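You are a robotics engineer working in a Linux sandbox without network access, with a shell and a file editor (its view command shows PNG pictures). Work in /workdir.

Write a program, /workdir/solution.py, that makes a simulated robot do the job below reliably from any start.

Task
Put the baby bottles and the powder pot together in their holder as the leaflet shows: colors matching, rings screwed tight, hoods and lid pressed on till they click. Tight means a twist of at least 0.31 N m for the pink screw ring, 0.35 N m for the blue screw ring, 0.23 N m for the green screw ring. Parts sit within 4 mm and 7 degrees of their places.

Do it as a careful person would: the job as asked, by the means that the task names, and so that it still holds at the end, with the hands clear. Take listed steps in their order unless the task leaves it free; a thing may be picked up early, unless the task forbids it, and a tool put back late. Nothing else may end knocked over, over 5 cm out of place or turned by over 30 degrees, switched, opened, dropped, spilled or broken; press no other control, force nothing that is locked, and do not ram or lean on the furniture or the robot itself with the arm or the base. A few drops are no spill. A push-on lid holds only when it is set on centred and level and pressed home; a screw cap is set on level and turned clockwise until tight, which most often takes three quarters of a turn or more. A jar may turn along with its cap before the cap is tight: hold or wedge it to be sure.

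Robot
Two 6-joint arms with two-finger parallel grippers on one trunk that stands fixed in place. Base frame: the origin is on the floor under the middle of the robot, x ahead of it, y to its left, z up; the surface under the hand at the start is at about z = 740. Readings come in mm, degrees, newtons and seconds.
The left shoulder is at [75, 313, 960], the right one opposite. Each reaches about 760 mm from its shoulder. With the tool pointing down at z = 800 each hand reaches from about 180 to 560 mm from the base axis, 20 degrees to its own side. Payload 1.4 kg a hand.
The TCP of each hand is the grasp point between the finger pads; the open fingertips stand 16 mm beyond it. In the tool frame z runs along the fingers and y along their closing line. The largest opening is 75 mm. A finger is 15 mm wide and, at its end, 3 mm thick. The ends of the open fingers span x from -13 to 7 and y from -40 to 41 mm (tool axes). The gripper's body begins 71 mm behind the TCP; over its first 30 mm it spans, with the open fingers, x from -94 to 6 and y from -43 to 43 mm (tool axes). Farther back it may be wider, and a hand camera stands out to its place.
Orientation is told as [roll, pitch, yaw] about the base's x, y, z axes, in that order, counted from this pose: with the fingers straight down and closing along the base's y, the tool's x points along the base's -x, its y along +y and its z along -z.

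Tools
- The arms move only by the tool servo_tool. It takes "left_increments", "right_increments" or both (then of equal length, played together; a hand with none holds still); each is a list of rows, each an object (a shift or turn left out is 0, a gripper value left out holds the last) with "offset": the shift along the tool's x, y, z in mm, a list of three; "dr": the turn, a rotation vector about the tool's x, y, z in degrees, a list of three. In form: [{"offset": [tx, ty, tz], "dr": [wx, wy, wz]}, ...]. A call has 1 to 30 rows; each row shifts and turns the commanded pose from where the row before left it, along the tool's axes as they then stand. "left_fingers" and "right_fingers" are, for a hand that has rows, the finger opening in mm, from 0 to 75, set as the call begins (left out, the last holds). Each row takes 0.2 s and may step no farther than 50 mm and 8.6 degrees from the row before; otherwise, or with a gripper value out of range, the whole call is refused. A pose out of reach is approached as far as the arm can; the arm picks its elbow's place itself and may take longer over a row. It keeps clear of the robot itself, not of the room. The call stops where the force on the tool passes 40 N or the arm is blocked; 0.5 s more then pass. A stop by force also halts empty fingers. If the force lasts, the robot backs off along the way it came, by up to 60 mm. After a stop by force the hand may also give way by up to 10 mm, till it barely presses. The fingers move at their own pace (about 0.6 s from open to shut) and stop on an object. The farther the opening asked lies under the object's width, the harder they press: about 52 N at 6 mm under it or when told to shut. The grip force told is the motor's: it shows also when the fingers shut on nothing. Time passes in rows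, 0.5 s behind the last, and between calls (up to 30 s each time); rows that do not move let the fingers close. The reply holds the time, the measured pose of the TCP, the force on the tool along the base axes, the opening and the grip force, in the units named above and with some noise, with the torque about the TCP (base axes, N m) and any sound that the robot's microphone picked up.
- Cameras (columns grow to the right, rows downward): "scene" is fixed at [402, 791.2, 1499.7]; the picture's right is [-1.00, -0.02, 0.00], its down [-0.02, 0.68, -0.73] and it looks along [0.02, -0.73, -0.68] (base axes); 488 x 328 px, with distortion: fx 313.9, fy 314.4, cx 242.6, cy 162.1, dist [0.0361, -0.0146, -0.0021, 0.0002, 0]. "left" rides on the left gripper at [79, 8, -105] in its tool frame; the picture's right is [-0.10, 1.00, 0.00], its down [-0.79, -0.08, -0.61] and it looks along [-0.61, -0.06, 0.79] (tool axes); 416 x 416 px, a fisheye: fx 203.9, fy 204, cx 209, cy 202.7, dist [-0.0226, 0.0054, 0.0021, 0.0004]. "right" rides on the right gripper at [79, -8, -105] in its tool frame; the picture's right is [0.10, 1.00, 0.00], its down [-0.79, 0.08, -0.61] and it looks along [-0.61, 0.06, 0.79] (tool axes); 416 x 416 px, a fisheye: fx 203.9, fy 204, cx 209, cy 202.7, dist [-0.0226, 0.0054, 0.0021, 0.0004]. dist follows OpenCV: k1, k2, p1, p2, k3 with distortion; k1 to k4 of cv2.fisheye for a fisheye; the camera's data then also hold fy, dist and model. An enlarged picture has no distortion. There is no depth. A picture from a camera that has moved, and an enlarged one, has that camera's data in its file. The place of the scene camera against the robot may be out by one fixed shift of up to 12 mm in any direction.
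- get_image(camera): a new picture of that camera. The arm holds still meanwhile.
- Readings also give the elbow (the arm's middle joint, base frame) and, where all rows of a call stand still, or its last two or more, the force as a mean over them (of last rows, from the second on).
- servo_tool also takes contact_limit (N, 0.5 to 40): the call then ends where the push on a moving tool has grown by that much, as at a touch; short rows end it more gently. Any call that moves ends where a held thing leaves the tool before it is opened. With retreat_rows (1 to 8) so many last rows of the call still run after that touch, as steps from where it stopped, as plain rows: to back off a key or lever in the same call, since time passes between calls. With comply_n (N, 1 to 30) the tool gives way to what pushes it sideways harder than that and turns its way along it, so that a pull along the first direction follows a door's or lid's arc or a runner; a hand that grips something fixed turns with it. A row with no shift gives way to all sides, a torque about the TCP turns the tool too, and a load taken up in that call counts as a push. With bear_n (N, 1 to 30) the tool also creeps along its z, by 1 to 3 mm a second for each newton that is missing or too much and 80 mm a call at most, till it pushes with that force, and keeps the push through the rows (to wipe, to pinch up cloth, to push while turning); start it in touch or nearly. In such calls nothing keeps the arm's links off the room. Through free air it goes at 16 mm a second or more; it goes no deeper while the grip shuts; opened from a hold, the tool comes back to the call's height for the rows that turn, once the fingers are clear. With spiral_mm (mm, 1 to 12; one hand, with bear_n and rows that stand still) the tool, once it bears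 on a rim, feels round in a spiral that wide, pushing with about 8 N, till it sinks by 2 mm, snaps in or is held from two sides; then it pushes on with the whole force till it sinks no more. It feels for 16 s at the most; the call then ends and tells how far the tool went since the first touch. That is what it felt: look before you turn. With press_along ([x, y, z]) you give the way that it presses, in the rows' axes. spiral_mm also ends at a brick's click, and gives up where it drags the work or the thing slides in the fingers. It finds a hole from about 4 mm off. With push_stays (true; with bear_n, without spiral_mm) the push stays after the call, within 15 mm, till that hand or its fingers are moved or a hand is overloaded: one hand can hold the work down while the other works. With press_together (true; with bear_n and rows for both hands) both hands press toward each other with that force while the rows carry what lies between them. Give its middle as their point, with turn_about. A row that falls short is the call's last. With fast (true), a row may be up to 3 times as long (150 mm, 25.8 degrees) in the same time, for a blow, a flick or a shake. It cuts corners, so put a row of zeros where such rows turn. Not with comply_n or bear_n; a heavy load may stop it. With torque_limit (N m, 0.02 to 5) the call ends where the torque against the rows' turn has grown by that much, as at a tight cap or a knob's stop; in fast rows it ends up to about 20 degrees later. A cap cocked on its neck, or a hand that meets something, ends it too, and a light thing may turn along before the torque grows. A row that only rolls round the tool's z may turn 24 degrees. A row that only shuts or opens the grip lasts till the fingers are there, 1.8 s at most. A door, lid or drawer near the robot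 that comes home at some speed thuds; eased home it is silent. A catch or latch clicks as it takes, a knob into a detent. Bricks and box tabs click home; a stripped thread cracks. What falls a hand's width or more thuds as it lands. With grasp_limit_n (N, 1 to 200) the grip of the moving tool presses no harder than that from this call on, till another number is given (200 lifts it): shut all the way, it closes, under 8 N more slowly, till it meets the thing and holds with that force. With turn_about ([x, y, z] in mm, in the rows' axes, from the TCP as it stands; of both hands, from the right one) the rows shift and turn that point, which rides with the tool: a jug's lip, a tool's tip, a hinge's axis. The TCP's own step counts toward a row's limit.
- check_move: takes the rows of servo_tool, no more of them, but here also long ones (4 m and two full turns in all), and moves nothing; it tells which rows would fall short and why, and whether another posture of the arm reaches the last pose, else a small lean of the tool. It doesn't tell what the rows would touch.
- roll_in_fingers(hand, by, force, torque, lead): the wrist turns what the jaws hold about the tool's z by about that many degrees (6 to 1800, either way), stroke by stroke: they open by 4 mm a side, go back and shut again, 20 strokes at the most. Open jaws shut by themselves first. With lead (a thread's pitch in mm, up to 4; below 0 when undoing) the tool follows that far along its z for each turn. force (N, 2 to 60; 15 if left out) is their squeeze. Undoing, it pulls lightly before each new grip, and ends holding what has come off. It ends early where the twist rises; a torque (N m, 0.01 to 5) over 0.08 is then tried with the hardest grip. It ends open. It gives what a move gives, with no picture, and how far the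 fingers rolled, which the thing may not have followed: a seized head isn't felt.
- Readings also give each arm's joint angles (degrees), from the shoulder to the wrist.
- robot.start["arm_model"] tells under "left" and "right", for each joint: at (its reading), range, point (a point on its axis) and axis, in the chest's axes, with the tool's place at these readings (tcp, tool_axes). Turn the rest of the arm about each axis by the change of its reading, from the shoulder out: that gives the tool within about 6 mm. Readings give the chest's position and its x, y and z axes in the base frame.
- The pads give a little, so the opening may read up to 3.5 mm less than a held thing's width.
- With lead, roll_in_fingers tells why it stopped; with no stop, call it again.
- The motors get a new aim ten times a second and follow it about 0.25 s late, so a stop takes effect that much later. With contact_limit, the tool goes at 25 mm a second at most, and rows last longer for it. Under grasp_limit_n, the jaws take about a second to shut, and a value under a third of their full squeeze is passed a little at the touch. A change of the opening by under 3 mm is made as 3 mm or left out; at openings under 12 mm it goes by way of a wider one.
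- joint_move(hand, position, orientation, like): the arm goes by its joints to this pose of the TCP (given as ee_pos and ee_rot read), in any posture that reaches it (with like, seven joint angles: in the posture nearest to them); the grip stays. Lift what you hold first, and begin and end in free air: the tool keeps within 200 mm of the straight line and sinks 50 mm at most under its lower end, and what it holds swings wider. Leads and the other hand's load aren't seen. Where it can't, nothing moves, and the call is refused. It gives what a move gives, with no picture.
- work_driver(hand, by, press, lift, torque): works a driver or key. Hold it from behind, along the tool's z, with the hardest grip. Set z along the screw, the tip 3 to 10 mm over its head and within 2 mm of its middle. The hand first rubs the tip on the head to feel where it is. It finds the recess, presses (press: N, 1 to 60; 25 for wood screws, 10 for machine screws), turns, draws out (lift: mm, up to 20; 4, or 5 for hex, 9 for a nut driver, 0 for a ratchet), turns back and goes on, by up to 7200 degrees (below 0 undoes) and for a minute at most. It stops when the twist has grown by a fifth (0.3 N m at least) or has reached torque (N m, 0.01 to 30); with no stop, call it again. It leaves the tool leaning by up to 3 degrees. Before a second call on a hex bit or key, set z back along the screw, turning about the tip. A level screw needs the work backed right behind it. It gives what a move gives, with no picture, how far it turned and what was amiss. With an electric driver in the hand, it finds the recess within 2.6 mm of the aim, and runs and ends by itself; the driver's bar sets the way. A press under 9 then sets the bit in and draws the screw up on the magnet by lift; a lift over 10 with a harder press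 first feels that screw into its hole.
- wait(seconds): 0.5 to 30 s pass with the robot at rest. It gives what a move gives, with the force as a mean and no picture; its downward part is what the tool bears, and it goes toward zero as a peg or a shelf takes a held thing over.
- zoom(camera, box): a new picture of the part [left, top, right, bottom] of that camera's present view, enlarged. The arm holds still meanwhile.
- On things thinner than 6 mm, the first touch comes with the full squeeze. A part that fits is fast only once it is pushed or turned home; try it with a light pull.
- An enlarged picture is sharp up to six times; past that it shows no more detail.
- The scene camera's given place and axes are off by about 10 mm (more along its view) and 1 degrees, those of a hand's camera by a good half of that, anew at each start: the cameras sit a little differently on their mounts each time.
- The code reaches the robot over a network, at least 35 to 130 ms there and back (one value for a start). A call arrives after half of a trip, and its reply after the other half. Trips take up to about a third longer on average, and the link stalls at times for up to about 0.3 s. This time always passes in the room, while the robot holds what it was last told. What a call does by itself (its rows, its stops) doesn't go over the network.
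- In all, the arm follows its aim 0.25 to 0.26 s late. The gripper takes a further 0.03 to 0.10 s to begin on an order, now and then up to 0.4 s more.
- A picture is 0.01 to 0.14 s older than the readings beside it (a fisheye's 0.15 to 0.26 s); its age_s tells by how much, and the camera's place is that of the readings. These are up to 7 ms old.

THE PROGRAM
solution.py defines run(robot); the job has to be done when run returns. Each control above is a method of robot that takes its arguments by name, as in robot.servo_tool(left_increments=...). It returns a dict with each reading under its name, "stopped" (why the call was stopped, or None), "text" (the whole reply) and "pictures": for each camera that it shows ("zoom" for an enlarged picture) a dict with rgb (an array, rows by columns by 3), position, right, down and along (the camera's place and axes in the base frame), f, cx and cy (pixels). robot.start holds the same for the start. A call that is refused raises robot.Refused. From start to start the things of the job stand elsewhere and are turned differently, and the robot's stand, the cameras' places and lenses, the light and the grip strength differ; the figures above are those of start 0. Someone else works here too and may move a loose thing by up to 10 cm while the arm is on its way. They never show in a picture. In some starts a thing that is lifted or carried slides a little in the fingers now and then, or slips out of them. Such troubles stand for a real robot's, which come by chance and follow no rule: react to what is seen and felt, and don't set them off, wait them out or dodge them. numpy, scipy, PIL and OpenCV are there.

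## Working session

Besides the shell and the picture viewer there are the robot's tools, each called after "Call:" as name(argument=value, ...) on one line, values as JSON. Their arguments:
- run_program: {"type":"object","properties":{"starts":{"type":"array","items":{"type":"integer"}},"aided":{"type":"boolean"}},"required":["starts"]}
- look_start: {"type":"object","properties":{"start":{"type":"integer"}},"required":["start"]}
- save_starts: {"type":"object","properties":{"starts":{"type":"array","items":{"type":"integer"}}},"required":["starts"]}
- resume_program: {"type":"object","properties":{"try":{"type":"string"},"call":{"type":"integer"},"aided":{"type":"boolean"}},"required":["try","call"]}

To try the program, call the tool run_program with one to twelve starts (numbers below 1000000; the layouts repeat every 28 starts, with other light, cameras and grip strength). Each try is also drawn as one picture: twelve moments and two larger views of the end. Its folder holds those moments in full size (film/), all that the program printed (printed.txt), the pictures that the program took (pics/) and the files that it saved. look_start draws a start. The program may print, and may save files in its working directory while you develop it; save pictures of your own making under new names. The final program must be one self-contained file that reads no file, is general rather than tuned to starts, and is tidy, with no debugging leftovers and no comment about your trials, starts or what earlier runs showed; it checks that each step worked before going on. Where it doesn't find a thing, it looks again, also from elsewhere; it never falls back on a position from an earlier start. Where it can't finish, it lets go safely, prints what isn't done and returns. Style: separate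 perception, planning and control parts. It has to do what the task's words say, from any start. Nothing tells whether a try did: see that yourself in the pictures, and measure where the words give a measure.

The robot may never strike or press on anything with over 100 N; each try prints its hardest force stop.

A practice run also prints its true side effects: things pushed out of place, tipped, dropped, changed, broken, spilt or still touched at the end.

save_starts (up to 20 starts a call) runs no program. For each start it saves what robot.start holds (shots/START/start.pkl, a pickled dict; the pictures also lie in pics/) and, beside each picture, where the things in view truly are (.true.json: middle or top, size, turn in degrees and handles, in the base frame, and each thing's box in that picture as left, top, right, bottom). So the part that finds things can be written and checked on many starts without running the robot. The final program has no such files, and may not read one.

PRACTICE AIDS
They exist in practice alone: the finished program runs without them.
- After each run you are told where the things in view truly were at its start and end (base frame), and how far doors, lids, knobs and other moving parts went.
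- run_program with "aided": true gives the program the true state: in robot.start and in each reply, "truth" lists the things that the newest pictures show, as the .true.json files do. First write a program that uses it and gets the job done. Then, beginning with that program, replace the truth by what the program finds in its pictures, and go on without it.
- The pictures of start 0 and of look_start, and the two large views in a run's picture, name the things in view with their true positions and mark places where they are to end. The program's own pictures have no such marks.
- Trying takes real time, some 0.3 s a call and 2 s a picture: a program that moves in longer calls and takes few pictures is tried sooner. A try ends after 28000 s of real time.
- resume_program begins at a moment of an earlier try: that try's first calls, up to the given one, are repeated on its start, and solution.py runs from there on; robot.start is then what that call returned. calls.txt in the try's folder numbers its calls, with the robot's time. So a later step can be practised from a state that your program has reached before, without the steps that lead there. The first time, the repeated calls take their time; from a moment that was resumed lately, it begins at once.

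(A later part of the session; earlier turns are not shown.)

```bash
cd /workdir; cat src/h_plan.py
```

```text
# =============================================================================
# Planning
# =============================================================================

SPINS = np.arange(0.0, 360.0, 10.0)
BLOCKER_COST = 8.0
HOP_COST = 3.0
TWIST = 50.0
STAND_OFF = 140.0
OTHER = {"left": "right", "right": "left"}


@dataclass
class Handling:
    """How a kind of part is gripped and set in its place."""
    height: float   # of the grip on the part's axis
    depth: float    # of the grip beyond the TCP
    floor: float    # the height on the part that the fingertips stay over
    width: float
    opening: float
    force: float
    early: float    # how far over its last height it is let go
    gate: float     # how far over that it has to be centred
    lift: float     # how far over that it is clear of its stack
    leeway: float   # how far over that it may seem to be when it is in its place
    ease: float     # the lean of the tool that begins to make setting it in place harder
    leans: tuple = ((-60, 70),)
    skew: float = 0.0   # of the fingers' closing line against the square to the part's axis

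    def __post_init__(self):
        self.lean = np.concatenate([np.arange(low, high + 1, 2.5) for low, high in self.leans])
        lean = self.lean[:, None] + 0 * SPINS
        tip = (FINGERTIP - self.depth) * np.cos(np.radians(lean)) + 8.0 * np.abs(np.sin(np.radians(lean)))
        height = np.maximum(self.height, self.floor + tip)
        rotations = about(2, SPINS) @ about(0, self.skew) @ tool_rotation(0.0, lean)
        self.grasps = pose(height[..., None] * Z, rotations) @ pose(-self.depth * Z)


HANDLING = {
    "bottle": Handling(72.0, 8.0, 0.0, 51.3, 68, 40, 0.0, 30, 55, 12.0, 28),
    "pot": Handling(40.0, 8.0, 30.0, 51.5, 68, 40, 0.0, 30, 55, 12.0, 28),
    "vent": Handling(87.5, 8.0, 0.0, 33.5, 48, 22, 8.0, 9, 100, 5.0, 40, ((-110, 135),)),
    "teat": Handling(9.0, 10.5, 6.0, 26.6, 44, 4, 0.0, 14, 40, 5.0, 16),
    "ring": Handling(7.0, 10.5, 2.5, 51.3, 66, 45, 6.4, 16, 62, 6.5, 15),
    "feeder": Handling(107.5, 8.0, 96.0, 51.3, 66, 59, 0.0, 30, 55, 12.0, 22),
    "hood": Handling(24.0, 6.0, 10.0, 50.3, 66, 40, 0.0, 13, 56, 6.5, 14),
    "lid": Handling(7.0, 10.5, 2.5, 51.3, 66, 59, 0.0, 13, 40, 6.0, 14),
    "well": Handling(12.0, 8.0, 5.0, 63.7, 74, 59, 0.0, 0, 45, 0.0, 45),
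}
# Grips that only serve to bring a part out of a tight or a far place: a vent's tube, its head with the very
# fingertips, a ring's collar, a teat's tip.
SPARE_GRIPS = {
    "vent": [Handling(48.0, 11.5, 0.0, 7.4, 24, 22, 0.0, 0, 0, 0.0, 45, ((-135, -65), (82.5, 135))),
             *(replace(HANDLING["vent"], depth=10.5, opening=45, skew=skew) for skew in (-12.0, 12.0))],
    "ring": [Handling(18.0, 12.5, 13.8, 43.0, 58, 25, 0.0, 0, 0, 0.0, 45)],
    "teat": [Handling(29.0, 11.0, 0.0, 10.0, 32, 8, 0.0, 0, 0, 0.0, 45)],
}
# The second hand's grip on a feeder's body while the ring is tightened.
STEADYING = Handling(42.0, 1.0, 0.0, 51.3, 75, 59, 0.0, 0, 0, 0.0, 0, ((-90, -90),))


class Mishap(Exception):
    """A step did not go as planned."""


@dataclass
class Carry:
    """One hand takes a part and sets it down. grasp is the tool in the part's frame, end the tool's last pose."""
    hand: str
    part: Part
    handling: Handling
    lean: float
    grasp: np.ndarray
    goal: Part
    end: np.ndarray
    cost: float


@dataclass
class Hold:
    """A part in a hand. inside is its pose in tool axes now, taken the same at first, origin its former pose."""
    hand: str
    part: Part
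    handling: Handling
    inside: np.ndarray
    taken: np.ndarray
    origin: np.ndarray

    @property
    def foot(self):
        return self.inside[:3, 3]

    @property
    def skin(self):
        """The load's surface in tool axes; a well stands for the whole holder."""
        offsets = WELL_OFFSETS - WELL_OFFSETS[WELL_ORDER.index(self.part.colour)] if self.part.kind == "well" else [0]
        return np.vstack([apply(self.inside, self.part.shape.skin + offset * X) for offset in offsets])


def approach_height(part):
    """How far over its grasp the open fingers are clear of a part."""
    handling = HANDLING[part.kind]
    if part.axis[2] < 0.9:
        return max(45.0, part.shape.radius + 36)
    return max(handling.lift, 45.0, part.shape.height - handling.height + 22)


def strain(points):
    """A quick guess, for each hand, of how awkward it is to work at points on the table."""
    radius = np.array([length(flat(points - arm_base(hand))) for hand in SIDE])
    return (np.maximum(radius - 440, 0) / 90) ** 2 + (np.maximum(290 - radius, 0) / 60) ** 2


def cheapest(costs):
    return min(own.min() for own in costs.values())


def longest_run(flags):
    """First index and length of the longest run of true flags round a circle."""
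    twice = np.r_[flags, flags]
    return max(((i, int(np.argmin(np.r_[twice[i:i + len(flags)], False]))) for i in range(len(flags))),
               key=lambda run: run[1])


def hands_apart(hand, tools, other_tool):
    """The gap between the two open hands, for each pose of one of them."""
    (own, own_radii), (other, other_radii) = (gripper_balls(h, WIDEST) for h in (hand, OTHER[hand]))
    distances = length(apply(tools, own)[:, :, None] - apply(other_tool, other))
    return (distances - other_radii - own_radii[:, None]).min((1, 2))


def paced(hand, route, speed):
    """Joint angles along a route, one set for each row of at most speed mm."""
    knots = np.linspace(0, len(route) - 1, 24 * (len(route) - 1) + 1)
    fine = np.stack([np.interp(knots, np.arange(len(route)), column) for column in route.T], 1)
    poses = forward(hand, fine)
    steps = inverse(poses[:-1]) @ poses[1:]
    cost = np.maximum(length(steps[:, :3, 3]), 6.0 * length(turn_vector(steps[:, :3, :3])))
    done = np.r_[0, np.cumsum(cost + 1e-6)]
    count = int(np.ceil(done[-1] / speed))
    count += min(count - 1, 2)
    pace = np.minimum(np.minimum(np.arange(1, count + 1), np.arange(count, 0, -1)), 3.0)
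    marks = np.cumsum(pace) / pace.sum() * done[-1]
    return np.stack([np.interp(marks, done, column) for column in fine.T], 1)


class Planner:
    """Chooses grasps, resting places and ways for the arms.

    site holds the wells as they are to stand, stacks the kinds of part that go into each, and failed the carries
    that went wrong, so that they are next tried in another way.
    """

    def __init__(self, models, room, parts):
        self.models, self.room, self.parts = models, room, parts
        self.site, self.stacks, self.failed = self.wells, dict(STACKS), []
        self.front = min(part.centre[0] for part in parts)

    @property
    def wells(self):
        return [part for part in self.parts if part.kind == "well"]

    def others(self, *parts):
        return [other for other in self.parts if other not in parts]

    def moving_with(self, part):
        return self.wells if part.kind == "well" else [part]

    def stack(self, well):
        return [well] + sorted((p for p in self.parts if p.well is well), key=lambda p: STEPS.index(p.kind))

    def later(self, part, well):
        """What will stand round a part when its turn comes."""
        step = STEPS.index(part.kind)
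        stacks = [Part(kind, own.colour, pose()).seated(own) for own in self.site for kind in self.stacks[own.colour]
                  if STEPS.index(kind) < step + (own is not well)]
        return self.site + stacks + [p for p in self.others(part) if p.loose and STEPS.index(p.kind) >= step]

    def gaps(self, hand, q, opening, obstacles, load=np.zeros((0, 3))):
        """How far the arm and its load stay from the table, the robot's body, the room and each obstacle."""
        middles, radii = gripper_balls(hand, opening)
        tools, joints = self.models[hand].tool(q), arm_chain(hand, q)[1]
        forearm = joints[:, 3:4] + np.array([[0.0], [0.25], [0.5]]) * (joints[:, 2:3] - joints[:, 3:4])
        points = np.concatenate([forearm, apply(tools, np.vstack([middles, load]))], 1)
        radii = np.r_[np.full(3, 38.0), radii, np.zeros(len(load))]
        gaps = np.full((3 + len(obstacles), len(q)), 99.0)
        gaps[0] = (points[..., 2] - TABLE - radii).min(1)
        gaps[1] = (body_distance(points) - radii)[:, 3:].min(1)
        gaps[2] = (self.room.distance(points) - radii).min(1)
        for row, part in zip(gaps[3:], obstacles):
            near = (length(points[:, ::3] - part.centre) < 150).any(1)
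            row[near] = (part.shape.distance(apply(inverse(part.pose), points[near])) - radii).min(1)
        return gaps

    def rate(self, hand, tools, lift, opening, obstacles, ease, grace=0.0):
        """The cost of working at each tool pose, coming down from lift mm above it; inf where that can't be.

        grace narrows the margins, so that a plan need not be given up for a small correction.
        """
        q, high = self.models[hand].joints(tools), self.models[hand].nearest(shifted(tools, lift * Z), 2 * grace)
        room = np.minimum(joint_room(q), joint_room(high)) + grace / 2
        fit = (room > 2.5) & (np.minimum(q[..., 2], high[..., 2]) > 21 - grace) & (np.abs(tools[..., 2, 1]) < 0.65)
        costs = np.full(fit.shape, np.inf)
        if fit.any():
            q, gaps = q[fit], self.gaps(hand, q[fit], opening, obstacles) + grace
            price = np.r_[np.inf, np.inf, [BLOCKER_COST if part.loose else np.inf for part in obstacles]]
            costs[fit] = ((angle_between(tools[fit][:, :3, 2], -Z) / ease) ** 2 + 6 * tools[fit][:, 2, 1] ** 2
                          + 1.5 * ramp(room[fit], 14, 2) ** 2 + 2 * ramp(q[:, 2], 55, 21) ** 2
                          + 0.3 * (q[:, 5] / 90) ** 2 + 2 * (ramp(gaps[1:], 16, 2) ** 2).sum(0)
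                          + np.where(gaps[1:] < 2, price[:, None], 0).sum(0) + np.where(gaps[0] < 1.5, np.inf, 0))
        return costs

    def picks(self, part, obstacles, handling=None):
        """For each hand, the costs of taking the part or of setting it down there, by lean and spin."""
        handling = handling or HANDLING[part.kind]
        tools = part.frame @ handling.grasps
        if part.kind == "well":
            tools[:, SPINS % 180 != 90] = np.nan
        return {hand: self.rate(hand, tools, approach_height(part), handling.opening, obstacles, 45) for hand in SIDE}

    def seats(self, goal, obstacles):
        handling = HANDLING[goal.kind]
        tools = shifted(goal.frame @ handling.grasps, handling.early * Z)
        return {hand: self.rate(hand, tools, handling.lift, handling.opening, obstacles, handling.ease)
                for hand in SIDE}

    def still_fits(self, carry):
        """Whether a carry's grasp can be taken as things now stand."""
        part, opening = carry.part, carry.handling.opening
        obstacles = [p.at(p.pose, fixed=True) for p in self.others(*self.moving_with(part))]
        return np.isfinite(self.rate(carry.hand, (part.frame @ carry.grasp)[None], 30.0, opening, obstacles, 45, 3.0)[0])

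    def stance(self, hold, goal, now):
        """The tool pose that sets a held part down at its goal, not far from the pose now; None if there is none."""
        handling, spins = hold.handling, np.arange(0.0, 1 if goal.kind == "well" else 360, 5.0)
        tools = goal.frame @ pose(rotation=about(2, spins)) @ inverse(hold.inside)
        tips = apply(tools[0], gripper_balls(hold.hand, handling.width)[0])[:, 2].min()
        tools = shifted(tools, Z * (handling.early if goal.well else np.clip(TABLE + 2 - tips, 0, 8)))
        obstacles = [p.at(p.pose, fixed=True) for p in self.others(*self.moving_with(hold.part))]
        lift, ease = (handling.lift, handling.ease) if goal.well else (30.0, 45)
        costs = self.rate(hold.hand, tools, lift, handling.opening, obstacles, ease, 3.0)
        costs += angle_between(tools[:, :3, 0], now[:3, 0]) / 120
        return tools[costs.argmin()] if np.isfinite(costs.min()) else None

    def refuge(self, hold, now):
        """A tool pose that puts a held part back where it was, or else on a free place of the table."""
        part = hold.part.at(hold.origin)
        places = [[part]] if part.skin[:, 2].min() < TABLE + 12 else []
        if part.loose:
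            places += itertools.islice(self.resting_places(hold.part), 60)
        stances = (self.stance(replace(hold, inside=inside), rest, now)
                   for inside in (hold.inside, hold.taken) for ways in places for rest in ways)
        return next((tool for tool in stances if tool is not None), None)

    def touch(self, part):
        """The hand and the tool pose with which shut fingertips best rest on a part's top."""
        top = part.foot + part.shape.height * Z
        tools = pose(top, tool_rotation(SPINS, np.arange(0.0, 41.0, 5.0)[:, None])) @ pose(-FINGERTIP * Z)
        obstacles = [other for other in self.others(part) if other.well is not part.well]
        costs = {hand: self.rate(hand, tools, 30.0, 0.0, obstacles, 15) for hand in SIDE}
        hand = min(costs, key=lambda own: costs[own].min())
        if np.isinf(costs[hand].min()):
            raise Mishap("there is no room to press it")
        return hand, tools.reshape(-1, 4, 4)[costs[hand].argmin()]

    def viewpoint(self, hold, hover, top, tried):
        """A new tool pose near hover from which the camera looks down on a stack's top, past what the hand holds."""
        model, gripper = self.models[hold.hand], gripper_blocks(hold.handling.width)
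        offsets = [radius * direction(SPINS[::3]) + height * Z for radius, height in ((52, 5), (52, 40), (30, 40))]
        tools = shifted(hover, np.vstack(offsets + [5 * Z]))
        q, rim = model.joints(tools), top.centre + (top.shape.radius + 4) * direction(SPINS[::2])
        gaps = self.gaps(hold.hand, np.nan_to_num(q), hold.handling.width, self.others(hold.part), hold.skin).min(0)
        costs = 3 * ramp(joint_room(q), 8, 0) + 99 * (joint_room(q) < 0) + 20 * ramp(gaps, 16, 0) ** 2
        costs += sum(2.0 * (length((tools - tool)[:, :3, 3]) < 40) for tool in tried)
        for index, tool in enumerate(tools):
            camera = tool @ model.mount
            sight = top.centre - camera[:3, 3]
            bodies = [(block, tool) for block in gripper] + [(hold.part.shape, tool @ hold.inside)]
            costs[index] += (6 * occluded(camera[:3, 3], rim, bodies).mean() + (tool - hover)[2, 3] / 60
                             + ((angle_between(sight, -Z) - 14) / 22) ** 2 + (angle_between(sight, camera[:3, 2]) / 45) ** 4)
        return tools[costs.argmin()]

    def join(self, part, picks, goal, places, handling=None):
        """The best carry. Both ends share the lean; only for the holder they share the spin, too."""
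        handling, options = handling or HANDLING[part.kind], []
        for hand in SIDE:
            rest = places[hand] if part.kind == "well" else places[hand].min(1, keepdims=True)
            total = picks[hand] + rest
            for failed in (carry for carry in self.failed if carry.part is part and carry.hand == hand):
                total = total + 1.5 * ramp(np.abs(handling.lean - failed.lean), 12, 0)[:, None]
            row, spin = np.unravel_index(total.argmin(), total.shape)
            last = spin if part.kind == "well" else places[hand][row].argmin()
            end = shifted(goal.frame @ handling.grasps[row, last], handling.early * Z * bool(goal.well))
            options.append(Carry(hand, part, handling, handling.lean[row], handling.grasps[row, spin], goal, end,
                                 total[row, spin]))
        return min(options, key=lambda carry: carry.cost)

    def resting_places(self, part, well=None, reserved=np.zeros((0, 3))):
        """Free places on the table for a part on its way to a well, the most promising first."""
        spots = np.array(box(np.arange(self.front, 620, 22.0), np.arange(-500, 501, 22.0), [TABLE]))
        taken = np.vstack([other.skin for other in self.others(part) + self.site] + [reserved])
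        margin = np.minimum(length(flat(spots[:, None] - taken)).min(1), self.room.space(spots) + 6) - part.shape.reach
        promise = ((strain(part.centre)[:, None] + 0.4 * strain(spots)).min(0) + length(spots - part.centre) / 600
                   + (strain((well or part).foot)[:, None] + strain(spots)).min(0) + 2 * ramp(margin, 70, 15) ** 2)
        promise[(margin < 18) | (length(flat(spots - part.centre)) < 45) & (part.kind != "vent")] = np.inf
        while np.isfinite(promise.min()):
            spot = spots[promise.argmin()]
            promise[length(spots - spot) < 40] = np.inf
            if part.kind != "vent":
                yield [part.at(pose(spot))]
                continue
            ways = [part.at(resting_pose(spot - 87 * direction(a), a, *USUAL_RESTS["vent"][0])) for a in SPINS[::2]]
            yield [way for way in ways if self.room.space(way.skin).min() > 10
                   and length(flat(way.skin[:, None] - taken)).min() > 14]

    def hop(self, part, reserved=np.zeros((0, 3))):
        """The carry to a resting place from which the part gets to its well best, at the cost of both."""
        well, others = self.well_for(part), self.others(part)
        grips = [(handling, self.picks(part, others, handling))
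                 for handling in [HANDLING[part.kind]] + SPARE_GRIPS.get(part.kind, [])]
        handling, picks = min(grips, key=lambda grip: cheapest(grip[1]) + 3 * (grip is not grips[0]))
        later, goal = self.later(part, well), part.seated(well)
        seats, options = self.seats(goal, later), []
        for ways in itertools.islice(self.resting_places(part, well, reserved), 50 * np.isfinite(cheapest(picks))):
            for rest in ways:
                carry = self.join(part, picks, rest, self.picks(rest, others, handling), handling)
                if np.isfinite(carry.cost):
                    carry.cost += min(self.join(rest, self.picks(rest, later), goal, seats).cost, 15.0)
                    options.append(carry)
            if len(options) >= (40 if part.kind == "vent" else 10):
                break
        return min(options, key=lambda carry: carry.cost, default=None)

    def well_for(self, part):
        """The well that a loose part is meant for: the one it is over, or else by its rank from right to left."""
        alike = sorted((p for p in self.parts if p.loose and p.name == part.name), key=lambda p: p.centre[1])
        filled = [p.well.colour for p in self.parts if p.kind == part.kind and p.well]
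        colours = [c for c in WELL_ORDER if (part.kind, part.colour) in kit({c: self.stacks[c]}) and c not in filled]
        wells = sorted((well for well in self.site if well.colour in colours), key=lambda well: well.foot[1])
        under = [w for w in wells if length(flat(w.foot - part.centre)) < 22 and part.centre[2] > TABLE + 70]
        return (under + [wells[alike.index(part)]])[0]

    def unblocked(self, carry, depth=0):
        """The carry itself or, where a loose part is in its way, the carry that takes that one aside."""
        if carry is None or not np.isfinite(carry.cost) or depth > 3:
            raise Mishap("there is no way to take it")
        obstacles = [part for part in self.others(carry.part) if part.loose]
        tools = np.array([carry.part.frame @ carry.grasp, carry.end])
        opening = carry.handling.opening
        gaps = self.gaps(carry.hand, self.models[carry.hand].joints(tools), opening, obstacles)[3:].min(1)
        if gaps.min(initial=99) >= 2:
            return carry
        blocker = obstacles[gaps.argmin()]
        reserved = apply(tools, gripper_balls(carry.hand, opening)[0]).reshape(-1, 3)
        return self.unblocked(self.hop(blocker, reserved), depth + 1)

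    def next_carry(self, part, hops):
        """The next carry on a loose part's way into the holder; hops tells how many it has had."""
        well, others = self.well_for(part), self.others(part)
        picks, goal = self.picks(part, others), part.seated(well)
        carry = self.join(part, picks, goal, self.seats(goal, others))
        if carry.cost > HOP_COST * (1 + hops) + cheapest(picks) or np.isinf(carry.cost):
            hop = self.hop(part)
            if hop and hop.cost + HOP_COST * (1 + hops) < carry.cost:
                carry = hop
        return self.unblocked(carry)

    def rescue(self):
        """A carry that brings out a part which could not be taken once the holder is filled, if there is one."""
        for part in (p for p in self.parts if p.loose):
            well = self.well_for(part)
            later = cheapest(self.picks(part, self.later(part, well)))
            if later > 5 and later > 2 + cheapest(self.picks(part, self.others(part))):
                return self.unblocked(self.hop(part))
        return None

    def site_costs(self, feet):
        """For holders whose wells stand at the given feet, a guess of what the job would cost."""
        radius = np.array([length(flat(feet - arm_base(hand))) for hand in SIDE])
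        screwing = ((np.maximum(radius - 440, 0) / 45) ** 2 + (np.maximum(290 - radius, 0) / 30) ** 2).min(0)
        costs = screwing[:, :3].sum(1) + 3 * (ramp(self.room.distance(feet + 60 * Z), 130, 50) ** 2).sum(1)
        for part in (p for p in self.parts if p.loose):
            there = strain(feet[:, WELL_ORDER.index(self.well_for(part).colour)])
            direct = (np.maximum(strain(part.centre)[:, None], there) + 2 * there).min(0)
            costs += np.minimum(direct, HOP_COST + strain(part.centre).min() + 2 * there.min(0))
            gap = length(flat(feet[:, :, None] - part.skin[::3])).min((1, 2)) - 50
            costs += HOP_COST * np.where(gap < 6, 1.0, 0.2 * ramp(gap, 50, 6))
        return costs

    def holder_carry(self):
        """Chooses where the holder is to stand and tells the next carry toward that; none if it stands well."""
        wells = self.site = self.wells
        poses = np.array(box(np.arange(self.front, 540, 15.0), np.arange(-300, 301, 20.0), np.arange(-180, 180, 10.0)))
        feet = flat(poses)[:, None] + WELL_OFFSETS[:, None] * direction(poses[:, 2:]) + wells[0].foot[2] * Z
        swing = np.abs(wrap(poses[:, 2] - heading(wells[0].pose[:3, 0])))
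        keep = (self.room.space(feet).min(1) > 48) & (swing < 115) & (feet[..., 0].min(1) >= self.front)
        costs = self.site_costs(feet[keep]) + 2 * HOP_COST + swing[keep] / 60
        staying = self.site_costs(np.array([[well.foot for well in wells]]))[0]
        picks = {index: self.picks(wells[index], self.others(*wells)) for index in (1, 2)}
        for place in poses[keep][np.argsort(costs)[:min(200, np.sum(costs < staying))]]:
            site = holder_wells(flat(place), place[2])
            in_way = [part for part in self.others(*wells)
                      if min(length(flat(part.skin - well.foot)).min() for well in site) < 56]
            rest = [part for part in self.others(*wells, *in_way)]
            carry = min((self.join(wells[i], picks[i], site[i], self.picks(site[i], rest)) for i in picks),
                        key=lambda option: option.cost)
            if np.isfinite(carry.cost):
                self.site = site
                if not in_way:
                    return self.unblocked(carry)
                return self.unblocked(self.hop(in_way[0]))
        return None

    @staticmethod
    def detours(start, goal):
        """Ways between two sets of joint angles, from the straight one to those that rise or draw the arm in."""
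        up = np.array([0, -1, 0, 1, 0, 0])
        rises = sorted(itertools.product((0, 6, 13, 22), repeat=2), key=sum)
        for first, second in rises:
            yield [start + first * up, goal + second * up]
        for drawn_in in ([10, 90, 70], [-8, 85, 80]):
            for first, second in rises:
                middle = [np.r_[q[0], drawn_in, 90, q[5]] for q in (start, goal)]
                yield [start + first * up, *middle, goal + second * up]

    def route(self, hand, start, goal, opening, obstacles, load, upright=None):
        """Joint angles on the clearest way through the air. upright is an axis of the tool that has to stay so."""
        model, best = self.models[hand], (-np.inf, None)
        for knots in self.detours(start, goal):
            knots = np.clip(knots, JOINT_MIN + 1, JOINT_MAX - 1)
            path = np.vstack([start, paced(hand, np.vstack([start, knots, goal]), 20.0)])
            tools = model.tool(path)
            if upright is not None:
                level = model.joints(turned(tools, align(tools[:, :3, :3] @ upright, Z), tools[:, :3, 3]))[1:-1]
                path[1:-1] = np.where(joint_room(level)[:, None] > 0, level, path[1:-1])
            gaps = self.gaps(hand, path, opening, obstacles, load)
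            gone = np.r_[0, np.cumsum(length(np.diff(tools[:, :3, 3], axis=0)))]
            wanted = np.minimum(gaps[:, :1] + 0.1 * gone, gaps[:, -1:] + 0.1 * (gone[-1] - gone)).clip(max=25)
            score = (gaps - wanted).min() + 3
            if score > best[0] + 1:
                best = (score, path[1:])
            if score >= 0:
                break
        return best[1]

    def stroke(self, ring, hands=SIDE):
        """The hand and the tool poses of the best clockwise stroke round a ring."""
        handling, options = HANDLING["ring"], []
        tools = ring.frame @ handling.grasps[np.isin(handling.lean, np.arange(0, 46, 5))]
        obstacles = [part for part in self.others(ring) if part.well is not ring.well]
        for hand in hands:
            for row, costs in zip(tools, self.rate(hand, tools, 50.0, handling.opening, obstacles, 20)):
                first, count = longest_run(costs < min(costs.min() + 3, BLOCKER_COST))
                run = (first + np.arange(count))[::-1][:19] % len(SPINS)
                if count > 4:
                    options.append((600 / (10 * len(run) - 10) + costs[run].mean(), hand, row[run]))
        if not options:
            raise Mishap("there is no room to turn it")
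        return min(options, key=lambda option: option[0])[1:]

    def lifting(self, feeder):
        """The carry that takes a feeder out of its well and back into it."""
        others = self.others(feeder)
        return self.unblocked(self.join(feeder, self.picks(feeder, others), feeder, self.seats(feeder, others)))

    def margins(self, hand, tools, obstacles, load=np.zeros((0, 3))):
        """For each pose of the open hand, the lesser of the degrees left to its joints and of the mm left round it."""
        q = self.models[hand].joints(tools)
        room = np.minimum(joint_room(q), np.nan_to_num(q[:, 2]) - 21)
        if room.max() > 0:
            room[room > 0] = np.minimum(room[room > 0], self.gaps(hand, q[room > 0], WIDEST, obstacles, load).min(0) - 15)
        return room

    def meeting(self, hold):
        """Where in the air a held feeder is best twisted: the pose of the tool that holds it and that of the other.

        The feeder leans toward the side of the hand on its ring, so that both hands come from above.
        """
        helper, obstacles, count = OTHER[hold.hand], self.others(hold.part), len(SPINS)
        grips, holds = pose(rotation=about(2, SPINS)) @ inverse(hold.inside), STEADYING.grasps[0]
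        swept = (np.arange(count)[:, None] - np.arange(int(TWIST / 10) + 1)) % count
        apart = hands_apart(hold.hand, grips, holds[0])[swept].min(-1)
        apart = apart[(np.arange(count) - np.arange(count)[:, None]) % count]
        options = []
        for x, y, z, azimuth in itertools.product((340, 390), (-40, 40), (930, 985, 1040), (105, 125)):
            frame = pose([x, y, z], about(2, SIDE[hold.hand] * azimuth) @ about(1, 45)) @ pose(-hold.part.shape.centre)
            twisting = self.margins(hold.hand, frame @ grips, obstacles, hold.skin)[swept].min(-1)
            steadying = np.min([self.margins(helper, frame @ holds @ pose(-back * Z), obstacles) + back / 20
                                for back in (0, STAND_OFF / 2, STAND_OFF)], 0)
            scores = np.minimum(np.minimum(steadying[:, None], twisting), apart - 12)
            spin, own = np.unravel_index(scores.argmax(), scores.shape)
            if scores.max() > 2:
                options.append((min(scores.max(), 14) - z / 40, frame @ grips[own], frame @ holds[spin]))
        if not options:
            raise Mishap("there is no room for both hands")
        return max(options, key=lambda option: option[0])[1:]
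```

```bash
cd /workdir; cat exp/z_log.py exp/zz.py; cat dev/ed.py; cat dev/lib.py; cat dev/lg.sh; cat dev/stat.py; cat dev/rel2.py
```

```text
# ---------------------------------------------------------------- development log
import pickle, time as _time, functools, traceback, os, copy
np.set_printoptions(precision=1, suppress=True, linewidth=220)
_LOG = open('log.txt', 'w'); _PICS = open('looks.pkl', 'wb'); _S = dict(calls=0, job=None, depth=0, pics=0, truth=None)
def log(*a):
    j = _S['job']; t = j.body.reply['time'] if j else 0
    print('%6.1f #%d' % (t, _S['calls']), '  ' * _S['depth'], *a, file=_LOG, flush=True)
def _lean(T): return int(round(np.degrees(np.arcsin(-T[2, 0]))))
def _fmt(v):
    if isinstance(v, Part): return '%s@%s/%.0f' % (v.name, v.centre.round(1), angle_between(v.axis, Z))
    if isinstance(v, Arm): return v.hand[0].upper()
    if isinstance(v, Carry): return 'Carry(%s %s%s lean %d -> %s %s lean %d cost %.1f)' % (v.hand, _fmt(v.part), '' if v.handling is HANDLING[v.part.kind] else ' SPARE', _lean(v.part.frame @ v.grasp), 'seat' if v.goal.well else 'rest', v.goal.centre.round(), _lean(v.end), v.cost)
    if isinstance(v, np.ndarray) and v.shape == (4, 4): return 'T%s yaw %d lean %d' % (v[:3, 3].round(1), heading(-v[:3, 0]), _lean(v))
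    if isinstance(v, np.ndarray): return str(v.round(1)) if v.size < 7 else 'arr%s' % (v.shape,)
    if isinstance(v, (tuple, list)): return '(' + ', '.join(_fmt(x) for x in v[:5]) + ')'
    if isinstance(v, float): return '%.2f' % v
    if isinstance(v, Picture): return 'pic%d' % getattr(v, 'number', -1)
    if isinstance(v, Fit): return 'Fit q%.2f s%.2f' % (v.quality, v.share)
    if isinstance(v, Sighting): return 'Sight %.2f %s' % (v.score, _fmt(v.part))
    return str(v)[:60]
def _wrap(cls, name, after=None):
    f = getattr(cls, name)
    @functools.wraps(f)
    def g(self, *a, **k):
        log(name, *[_fmt(x) for x in a]); _S['depth'] += 1
        try: r = f(self, *a, **k)
        except Mishap as e: log('MISHAP', e); raise
        finally: _S['depth'] -= 1
        extra = after(self, *a) if after else ''
        if r is not None or extra: log(' ', name, '->', _fmt(r), extra or '')
        return r
    setattr(cls, name, g)
def _true(point, n=1):
    T = _S['truth'] or []
    T = sorted(T, key=lambda t: length(np.array(t['centre']) - point))[:n]
    return ' '.join('[%s %s yaw %s tilt %s z%s]' % (t['name'], t['centre'], t['yaw'], t['tilt'], t['foot_top_z']) for t in T)
_call = Body.call
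def _logged_call(self, control, ways=None, **k):
    r = _call(self, control, ways, **k); _S['calls'] += 1
    if r.get('truth'): _S['truth'] = r['truth']
    if control == 'servo_tool':
        special = {x: (v if isinstance(v, bool) else np.round(v, 2)) for x, v in k.items() if not x.endswith(('increments','along'))}
        for h in SIDE:
            if h + '_increments' in k and (r['stopped'] or r.get('heard') or set(special) - {'left_fingers', 'right_fingers'}):
                a = self.arms[h]
                log('.', h[0], len(k[h + '_increments']), ' '.join('%s=%s' % x for x in special.items()), _fmt(a.tool), 'F', r.get(h + '_mean force', r[h + '_ft_force']), 'M', r[h + '_ft_torque'], 'w', a.opening, r.get('heard') or '', (r['stopped'] or '')[:70],
                    {x: v for x, v in r.items() if not x.startswith(('left', 'right', 'chest', 'stop')) and x not in ('stopped', 'text', 'time', 'truth', 'pictures', 'heard')} or '')
    return r
Body.call = _logged_call
_pinit = Picture.__init__
def _logged_picture(self, data, arm):
    _pinit(self, data, arm); j = _S['job']; self.number = _S['pics']; _S['pics'] += 1
    d = dict(data); d['rgb'] = cv2.imencode('.png', data['rgb'])[1]
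    parts = [(p.kind, p.colour, p.pose, j.parts.index(p.well) if p.well else None) for p in j.parts] if j else []
    pickle.dump(dict(n=self.number, data=d, hand=arm.hand, q=arm.q, slack=arm.slack, w=arm.opening, model=dict(arm.model.__dict__), parts=parts, truth=_S['truth'], held=j.parts.index(j.hold.part) if j and j.hold else None), _PICS); _PICS.flush()
Picture.__init__ = _logged_picture
def _wrapf(name, show):
    f = globals()[name]
    def g(*a, **k):
        r = f(*a, **k); s = show(r, *a)
        if s: log('~', name, s)
        return r
    globals()[name] = g
_wrapf('fit_tilted', lambda r, pic, part, *a: '%s %s d%s score %.2f %s' % (_fmt(pic), _fmt(r[0]), (r[0].centre - part.centre).round(1), r[1], _true(r[0].centre)))
_wrapf('overlap', lambda r, pic, part, *a: part.well is not None and not pic.lens.fisheye and _S['job'].hold is not None and '%s %.2f' % (part.kind, r))
_wrapf('judge', lambda r, pic, part, *a: not pic.lens.fisheye and '%s %s d%s %s' % (_fmt(pic), _fmt(r), (r.part.centre - part.centre).round(1), _true(r.part.centre)))
_wrapf('fit_parts', lambda r, pic, parts, *a: not pic.lens.fisheye and (len(parts) > 1 or parts[0].kind == 'well' or np.array_equal(a[1], (10, 10, 2.0)) or np.array_equal(a[1], (4, 4, 2.0))) and _S['job'] and _S['job'].planner and '%s %s %s d%s' % (_fmt(pic), [p.kind for p in parts], _fmt(r), (apply(r.motion, parts[-1].centre) - parts[-1].centre).round(1)))
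_review = review
def review(picture, parts, carried):
    before = [p.centre for p in parts]; gone = _review(picture, parts, carried)
    moved = ['%s %s' % (p.name, (p.centre - b).round()) for p, b in zip(parts, before) if length(p.centre - b) > 9]
    if moved or gone: log('~ review', _fmt(picture), 'moved', moved, 'gone', [p.name for p in gone])
    return gone
for _n in ('take_stock', 'look_round', 'take', 'relay', 'seat', 'sight_seat', 'press', 'tighten', 'screw_down', 'steady', 'twist', 'press_home', 'let_go', 'lower_on', 'inspect', 'put_away', 'put_aside', 'put_down_here'):
    _wrap(Job, _n)
_wrap(Job, 'look_at_held', lambda j, arm: 'inside %s axis %s' % (j.hold.inside[:3, 3].round(1), (100 * j.hold.inside[:3, 2]).round()))
_lo = Job.is_down
def _lower(self, arm, seat):
    r = _lo(self, arm, seat); log('  is_down', r); log('  lowered', ((arm.tool @ self.hold.inside)[:3, 3] - seat).round(1)); return r
Job.is_down = _lower
_ls = Job.look_at_seat
def _look_at_seat(self, arm, well, seat):
    n = _S['pics']; r = _ls(self, arm, well, seat); log('GATE pic%d' % n, self.hold.part.kind, 'prior', seat.round(2).tolist(), 'd', (r - seat).round(1)); return r
Job.look_at_seat = _look_at_seat
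_ex = Body.exert
def _exert(self, efforts):
    r = _ex(self, efforts)
    for h, e in efforts.items():
        a = self.arms[h]; log('. push', h[0], '%.0f' % length(e[1]), _fmt(a.tool), 'F', a.reading('ft_force'), 'w', a.opening, self.reply.get('heard') or '', r or '')
    return r
Body.exert = _exert
_mv = Body.move
def _move(self, routes, *a, **k):
    r = _mv(self, routes, *a, **k)
    if r == FELL_SHORT: log('SHORT', {h: (self.arms[h].q - routes[h][-1]).round(1) for h in routes}, {h: self.arms[h].q for h in routes})
    return r
Body.move = _move
_centre = Arm.centre
def _logged_centre(self, point, target, within):
    a = (target - apply(self.tool, point)).round(1); c = _S['calls']; _centre(self, point, target, within)
    log('centre', a, '->', (target - apply(self.tool, point)).round(1), _S['calls'] - c)
Arm.centre = _logged_centre
_step = Job.step
def _logged_step(self):
    state = {k: v for k, v in self.__dict__.items() if k not in ('body', 'arms')}
    arms = {h: {k: v for k, v in a.__dict__.items() if k != 'body'} for h, a in self.arms.items()}
    def plain(o):
        return o
    if not os.path.exists('room.pkl'): pickle.dump(self.planner.room.__dict__, open('room.pkl', 'wb'))
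    P = self.parts
    pickle.dump(dict(parts=[(p.kind, p.colour, p.pose, P.index(p.well) if p.well else None, p in self.fast, self.hops[p]) for p in P], front=self.planner.front,
                     failures=dict(self.failures), surveys=self.surveys, unsure=self.unsure, holder_set=self.holder_set,
                     arms={h: dict(model=dict(a.model.__dict__), lens=dict(a.lens.__dict__), q=a.q, slack=a.slack, droop=a.droop, trail=a.trail) for h, a in self.arms.items()}),
                open('state_%d.pkl' % _S['calls'], 'wb'))
    log('=== step, cpu %.0f' % _time.process_time())
    if STOP_AT and STOP_AT(self): return False
    return _step(self)
Job.step = _logged_step
STOP_AT = lambda job: sum(job.failures.values()) > 7; RESUME = None; AIDED = True
def _resumed(robot, folder, call):
    st = pickle.load(open(f'{folder}/state_{call}.pkl', 'rb')); first = robot.start
    start = pickle.load(open('/workdir/shots/0/start.pkl', 'rb'))
    robot.start = dict(robot.wait(seconds=0.5), pictures=start['pictures']); job = Job(robot); _S['calls'] = call + 1
    for h, a in job.arms.items():
        d = st['arms'][h]; a.model.__dict__.update(d['model']); a.lens.__dict__.update(d['lens']); a.slack, a.droop, a.trail = d['slack'], d['droop'], d['trail']
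    job.parts[:] = [Part(*p[:3]) for p in st['parts']]
    for p, (_, _, _, w, fast, hops) in zip(job.parts, st['parts']):
        p.well = None if w is None else job.parts[w]; job.hops[p] = hops
        if fast: job.fast.add(p)
    room = Room.__new__(Room); room.__dict__ = pickle.load(open(f'{folder}/room.pkl', 'rb'))
    job.planner = Planner({h: a.model for h, a in job.arms.items()}, room, job.parts); job.planner.front = st['front']
    job.surveys, job.unsure, job.holder_set = st['surveys'], st['unsure'], st['holder_set']
    job.take_stock = lambda: None
    return job
def run(robot):
    job = _resumed(robot, *RESUME) if RESUME else Job(robot); _S['job'] = job
    try: job.assemble()
    except Mishap as mishap: print(f"Stopping: {mishap}")
    except Exception: traceback.print_exc(file=_LOG); _LOG.flush(); print(traceback.format_exc()[-900:])
    job.report(); print('time %.0f calls %d cpu %.0f' % (job.body.reply['time'], _S['calls'], _time.process_time()))

def yaws(job, arm, tag, colour):
    T=job.body.call('get_image',camera='scene').get('truth')
    if not T: return
    d={t['name']:t for t in T}
    r,b=d.get(colour+' screw ring'),d.get(colour+' baby bottle')
    s = 'TRUE %s' % tag
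    if r and b: s+=' ring %s tilt %s/%s yaw %s/%s rel %s' % (r['centre'],r['tilt'],b['tilt'],r['yaw'],b['yaw'],(b['yaw']-r['yaw'])%360)
    else: s+=' '+str(list(d))[:200]
    log(s)
_tw = Job.twist
def _twist(self, arm, helper):
    c=self.hold.part.colour; first=inverse(helper.tool) @ arm.tool; axis=self.hold.inside[:3,2]
    if AIDED: yaws(self, arm, 'before', c)
    ax=self.hold.part.axis; t0=arm.tool
    def line(*a, **k):
        r = Arm.line(arm, *a, **k)
        log('TW rel %.1f torque %.2f helper %.2f push %.1f moved' % (-turn_vector((inverse(first) @ inverse(helper.tool) @ arm.tool)[:3, :3]) @ axis, arm.reading("ft_torque") @ ax, helper.reading("ft_torque") @ ax, arm.reading("ft_force") @ ax), (arm.tool-t0)[:3,3].round(), helper.opening, r)
        return r
    arm.line = line
    try: r = _tw(self, arm, helper)
    finally: del arm.line
    if AIDED: yaws(self, arm, 'after', c)
    return r
Job.twist = _twist

_sc = Job.screw
def _screw(self, arm, stroke):
    def move(*a, **k):
        r = Arm.move(arm, *a, **k); log('SCREW end', (arm.tool-stroke[-1])[:3,3].round(1), turn_vector(stroke[-1][:3,:3].T@arm.tool[:3,:3]).round(1), 'F', arm.reading('ft_force'), 'M', arm.reading('ft_torque'), arm.opening, r); return r
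    arm.move = move
    try: _sc(self, arm, stroke)
    finally: del arm.move
Job.screw = _screw
def sub(f,a,b,n=1):
    f={'a':'a_geometry','b':'b_models','c':'c_vision','d':'d_calibration','e':'e_search','f':'f_room','g':'g_closeup','h':'h_plan','i':'i_control','j':'j_job'}.get(f) and '/workdir/src/%s.py'%{'a':'a_geometry','b':'b_models','c':'c_vision','d':'d_calibration','e':'e_search','f':'f_room','g':'g_closeup','h':'h_plan','i':'i_control','j':'j_job'}[f] or f
    s=open(f).read(); assert s.count(a)==n,(f,a,s.count(a)); open(f,'w').write(s.replace(a,b))
import glob,pickle,sys,json,time,os
for f in sorted(glob.glob('/workdir/src/[a-y]_*.py')): exec(compile(open(f).read(),f,'exec'))
np.set_printoptions(precision=2,suppress=True,linewidth=200)
from mont import mont
from PIL import Image
campose=camera_pose
def truth_parts(T):
    out=[]
    for t in T:
        n=t['name']; p=np.array(t['centre']); col=n.split()[0]; p0=np.array([p[0],p[1],t['foot_top_z'][0]])
        if 'holder' in n:
            for i,c in enumerate(WELL_ORDER): out.append(('well',c,pose(p0+direction(t['yaw'])*(i-1.5)*WELL_PITCH+PLATE*Z)))
        elif 'baby' in n: out.append(('bottle',col,pose(p0)))
        elif 'ring' in n: out.append(('ring',col,pose(p0)))
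        elif 'hood' in n: out.append(('hood',col,pose(p0)))
        elif 'teat' in n: out.append(('teat','amber',pose(p0)))
        elif 'lid' in n: out.append(('lid','yellow',pose(p0)))
        elif 'pot' in n: out.append(('pot','cream',pose(p0)))
    return out
def draw(pic,parts,k=2,img=None,others=(),txt=None):
    im=cv2.resize(np.clip(pic.rgb,0,255).astype(np.uint8),None,fx=k,fy=k,interpolation=cv2.INTER_CUBIC) if img is None else img
    for i,part in enumerate(parts):
        if not pic.sees(part.centre,-40): continue
        e=outline(pic,part,[p for p in others if p is not part])
        for p,c in zip(e.pixels,e.coloured):
            x,y=(p+.5)*k-.5; cv2.circle(im,(int(round(x*8)),int(round(y*8))),5,(255,0,0) if c else (0,255,255),-1,cv2.LINE_AA,3)
        if len(e.pixels) and txt: cv2.putText(im,txt[i],tuple((e.pixels.min(0)*k).astype(int)),0,0.4,(255,255,0))
    return im
def things(s):
    seen={}
    for c in ('scene','left','right'):
        for t in json.load(open(f'/workdir/shots/{s%28}/pics/000_{c}.true.json'))['things']:
            seen[(t['name'],tuple(t['centre']))]=t
    return list(seen.values())
class FakeArm: pass
def load_survey(s,run=None,cal=False):
    run=run or [r for r in ('011','023','024') if glob.glob(f'/workdir/runs/{r}_start{s}/log.pkl')][0]
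    L=pickle.load(open(f'/workdir/runs/{run}_start{s}/log.pkl','rb')); pics=[]; arms={}
    for h in SIDE:
        l=[x for x in L if x['h']==h]; st=l[0]
        nominal=inverse(forward(h,st['q']))@camera_pose(st['pic'])
        old=pickle.load(open(f'/workdir/dev/stock{s}.pkl','rb'))[0][h]
        a=FakeArm(); a.model=ArmModel(h,old[1]); a.nominal=nominal
        if cal: a.model.errors=old[0].copy()
        arms[h]=a
        for x in l:
            if x['tag']=='survey' or x['tag']=='start':
                a.q,a.slack,a.opening=x['q'],x['slack'],x['w']; pics.append(Picture(x['pic'],a))
    for a in arms.values(): a.model.tint=wood_tint([p for p in pics if p.model is a.model])
    return arms,pics
def truth_list(s):
    out=[(k,c,apply(p,SHAPES[k].centre)) for k,c,p in truth_parts(things(s))]
    for t in things(s):
        if 'vent' in t['name']: out.append(('vent','teal',np.array(t['centre'],float)))
    return out
def old_parts(s): return [Part(*p) for p in pickle.load(open(f'/workdir/dev/stock{s}.pkl','rb'))[1]]
def gauge(parts,s):
    """similarity-free offset field: returns function truth->model"""
    A=[];B=[]
    for p in parts:
        for k,c,x in truth_list(s):
            if (k,c)==(p.kind,p.colour) and k in('ring','hood','well','bottle','pot') and length(x-p.centre)<40: A.append(x[:2]);B.append(p.centre[:2])
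    A,B=np.array(A),np.array(B); a,b=A.mean(0),B.mean(0); u,_,v=np.linalg.svd((B-b).T@(A-a)); R=np.eye(3); R[:2,:2]=u@v
    return pose(np.r_[b,0]-R@np.r_[a,0],R)
def looks(run):
    f=open((glob.glob(f"/workdir/runs/{run}/looks.pkl")+glob.glob(f"/workdir/runs/{run}*/looks.pkl"))[0],'rb'); out=[]
    while True:
        try: out.append(pickle.load(f))
        except EOFError: return out
def mk_model(d):
    m=ArmModel.__new__(ArmModel); m.__dict__.update(d); return m
def mk_parts(L):
    P=[Part(*p[:3]) for p in L]
    for p,l in zip(P,L): p.well=None if l[3] is None else P[l[3]]
    return P
def revive(x):
    a=FakeArm(); a.model=mk_model(x['model']); a.q,a.slack,a.opening=x['q'],x['slack'],x['w']
    d=dict(x['data']); d['rgb']=cv2.imdecode(d['rgb'],1); return Picture(d,a),mk_parts(x['parts'])
def state(run,call):
    folder=glob.glob(f'/workdir/runs/{run}*')[0]; st=pickle.load(open(f'{folder}/state_{call}.pkl','rb'))
    room=Room.__new__(Room); room.__dict__=pickle.load(open(f'{folder}/room.pkl','rb'))
    pl=Planner({h:mk_model(a['model']) for h,a in st['arms'].items()},room,mk_parts(st['parts'])); pl.front=st['front']
    return pl,st
#!/bin/bash
# lg.sh run pattern before after [max]; only the best of several fits of one picture is shown
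f=/workdir/runs/$1/log.txt; [ -f $f ] || f=$(ls /workdir/runs/$1*/log.txt | head -1)
python3 - "$f" <<'P' | grep -m${5:-1} -B$3 -A$4 -E "$2" | cut -c1-${W:-200}
import sys,re
L=[re.sub(r' M \[[^]]*\]|(left|right)_fingers=0|\.0\b|array','',re.sub(r' +',' ',l).replace('[ ','[').replace(' ]',']')).replace('grasp_limit_n','g').replace('fit_tilted','ft').strip() for l in open(sys.argv[1])]
out=[]
for l in L:
    m=re.search(r'~ ft (pic\d+).*score (\S+)',l)
    if m and out:
        p=re.search(r'~ ft (pic\d+).*score (\S+)',out[-1])
        if p and p[1]==m[1]:
            if float(m[2])>float(p[2]): out[-1]=l
            out[-1]=out[-1].rstrip('+')+'+'
            continue
    out.append(l)
try: print('\n'.join(out))
except BrokenPipeError: pass
P
import sys,re,glob,collections
D=collections.defaultdict(list); I=collections.defaultdict(list)
for pat in sys.argv[1:]:
  for f in sorted(glob.glob(f'/workdir/runs/{pat}*/log.txt')):
    kind=None; L=open(f).read().split('\n')
    for i,l in enumerate(L):
        m=re.search(r'take [LR] Carry\(\w+ \w+ (\w+)@',l)
        if m: kind=m[1]
        m=re.search(r'lowered \[(.*)\]',l)
        if m: v=[float(x) for x in m[1].split()]; D[kind].append('%.0f%s'%(v[2],'' if 'True' in L[i-1] else '!'))
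        if re.search(r' inspect [LR]',l):
            m=re.search(r'/(\d+) d\[(.*?)\] score (\S+)',L[i+1])
            if m: v=[float(x) for x in m[2].split()]; I[kind].append('%.0f,%.0f,%s,%s'%((v[0]**2+v[1]**2)**.5,v[2],m[1],m[3][2:3]))
for k in D: print(k,'lowered',' '.join(D[k]))
for k in I: print(k,'inspect(xy,z,tilt,score)',' '.join(I[k]))
import sys,pickle,glob
for pat in sys.argv[1:]:
  for run in sorted(glob.glob(f'/workdir/runs/{pat}')):
    try: f=open(f'{run}/looks.pkl','rb')
    except Exception: continue
    L=[]
    while True:
        try: l=pickle.load(f); L.append((l['n'],l['truth']))
        except Exception: break
    for c in ('pink','blue','green'):
        out=[];last=None;first=None
        for n,T in L:
            d={t['name']:t for t in T or []}; r,b=d.get(c+' screw ring'),d.get(c+' baby bottle')
            if r and b and 54<r['centre'][2]-b['centre'][2]<66 and abs(r['centre'][0]-b['centre'][0])<6 and r['tilt']<5:
                v=(b['yaw']-r['yaw'])%360; dz=r['centre'][2]-b['centre'][2]
                if first is None: first=v
                if last is None or abs(v-last)>1.5: out.append('%d(z%d)@p%d'%((v-first)%360,dz,n)); last=v
        if out: print(run.split('/')[-1],c,'first',first,' '.join(out))
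```

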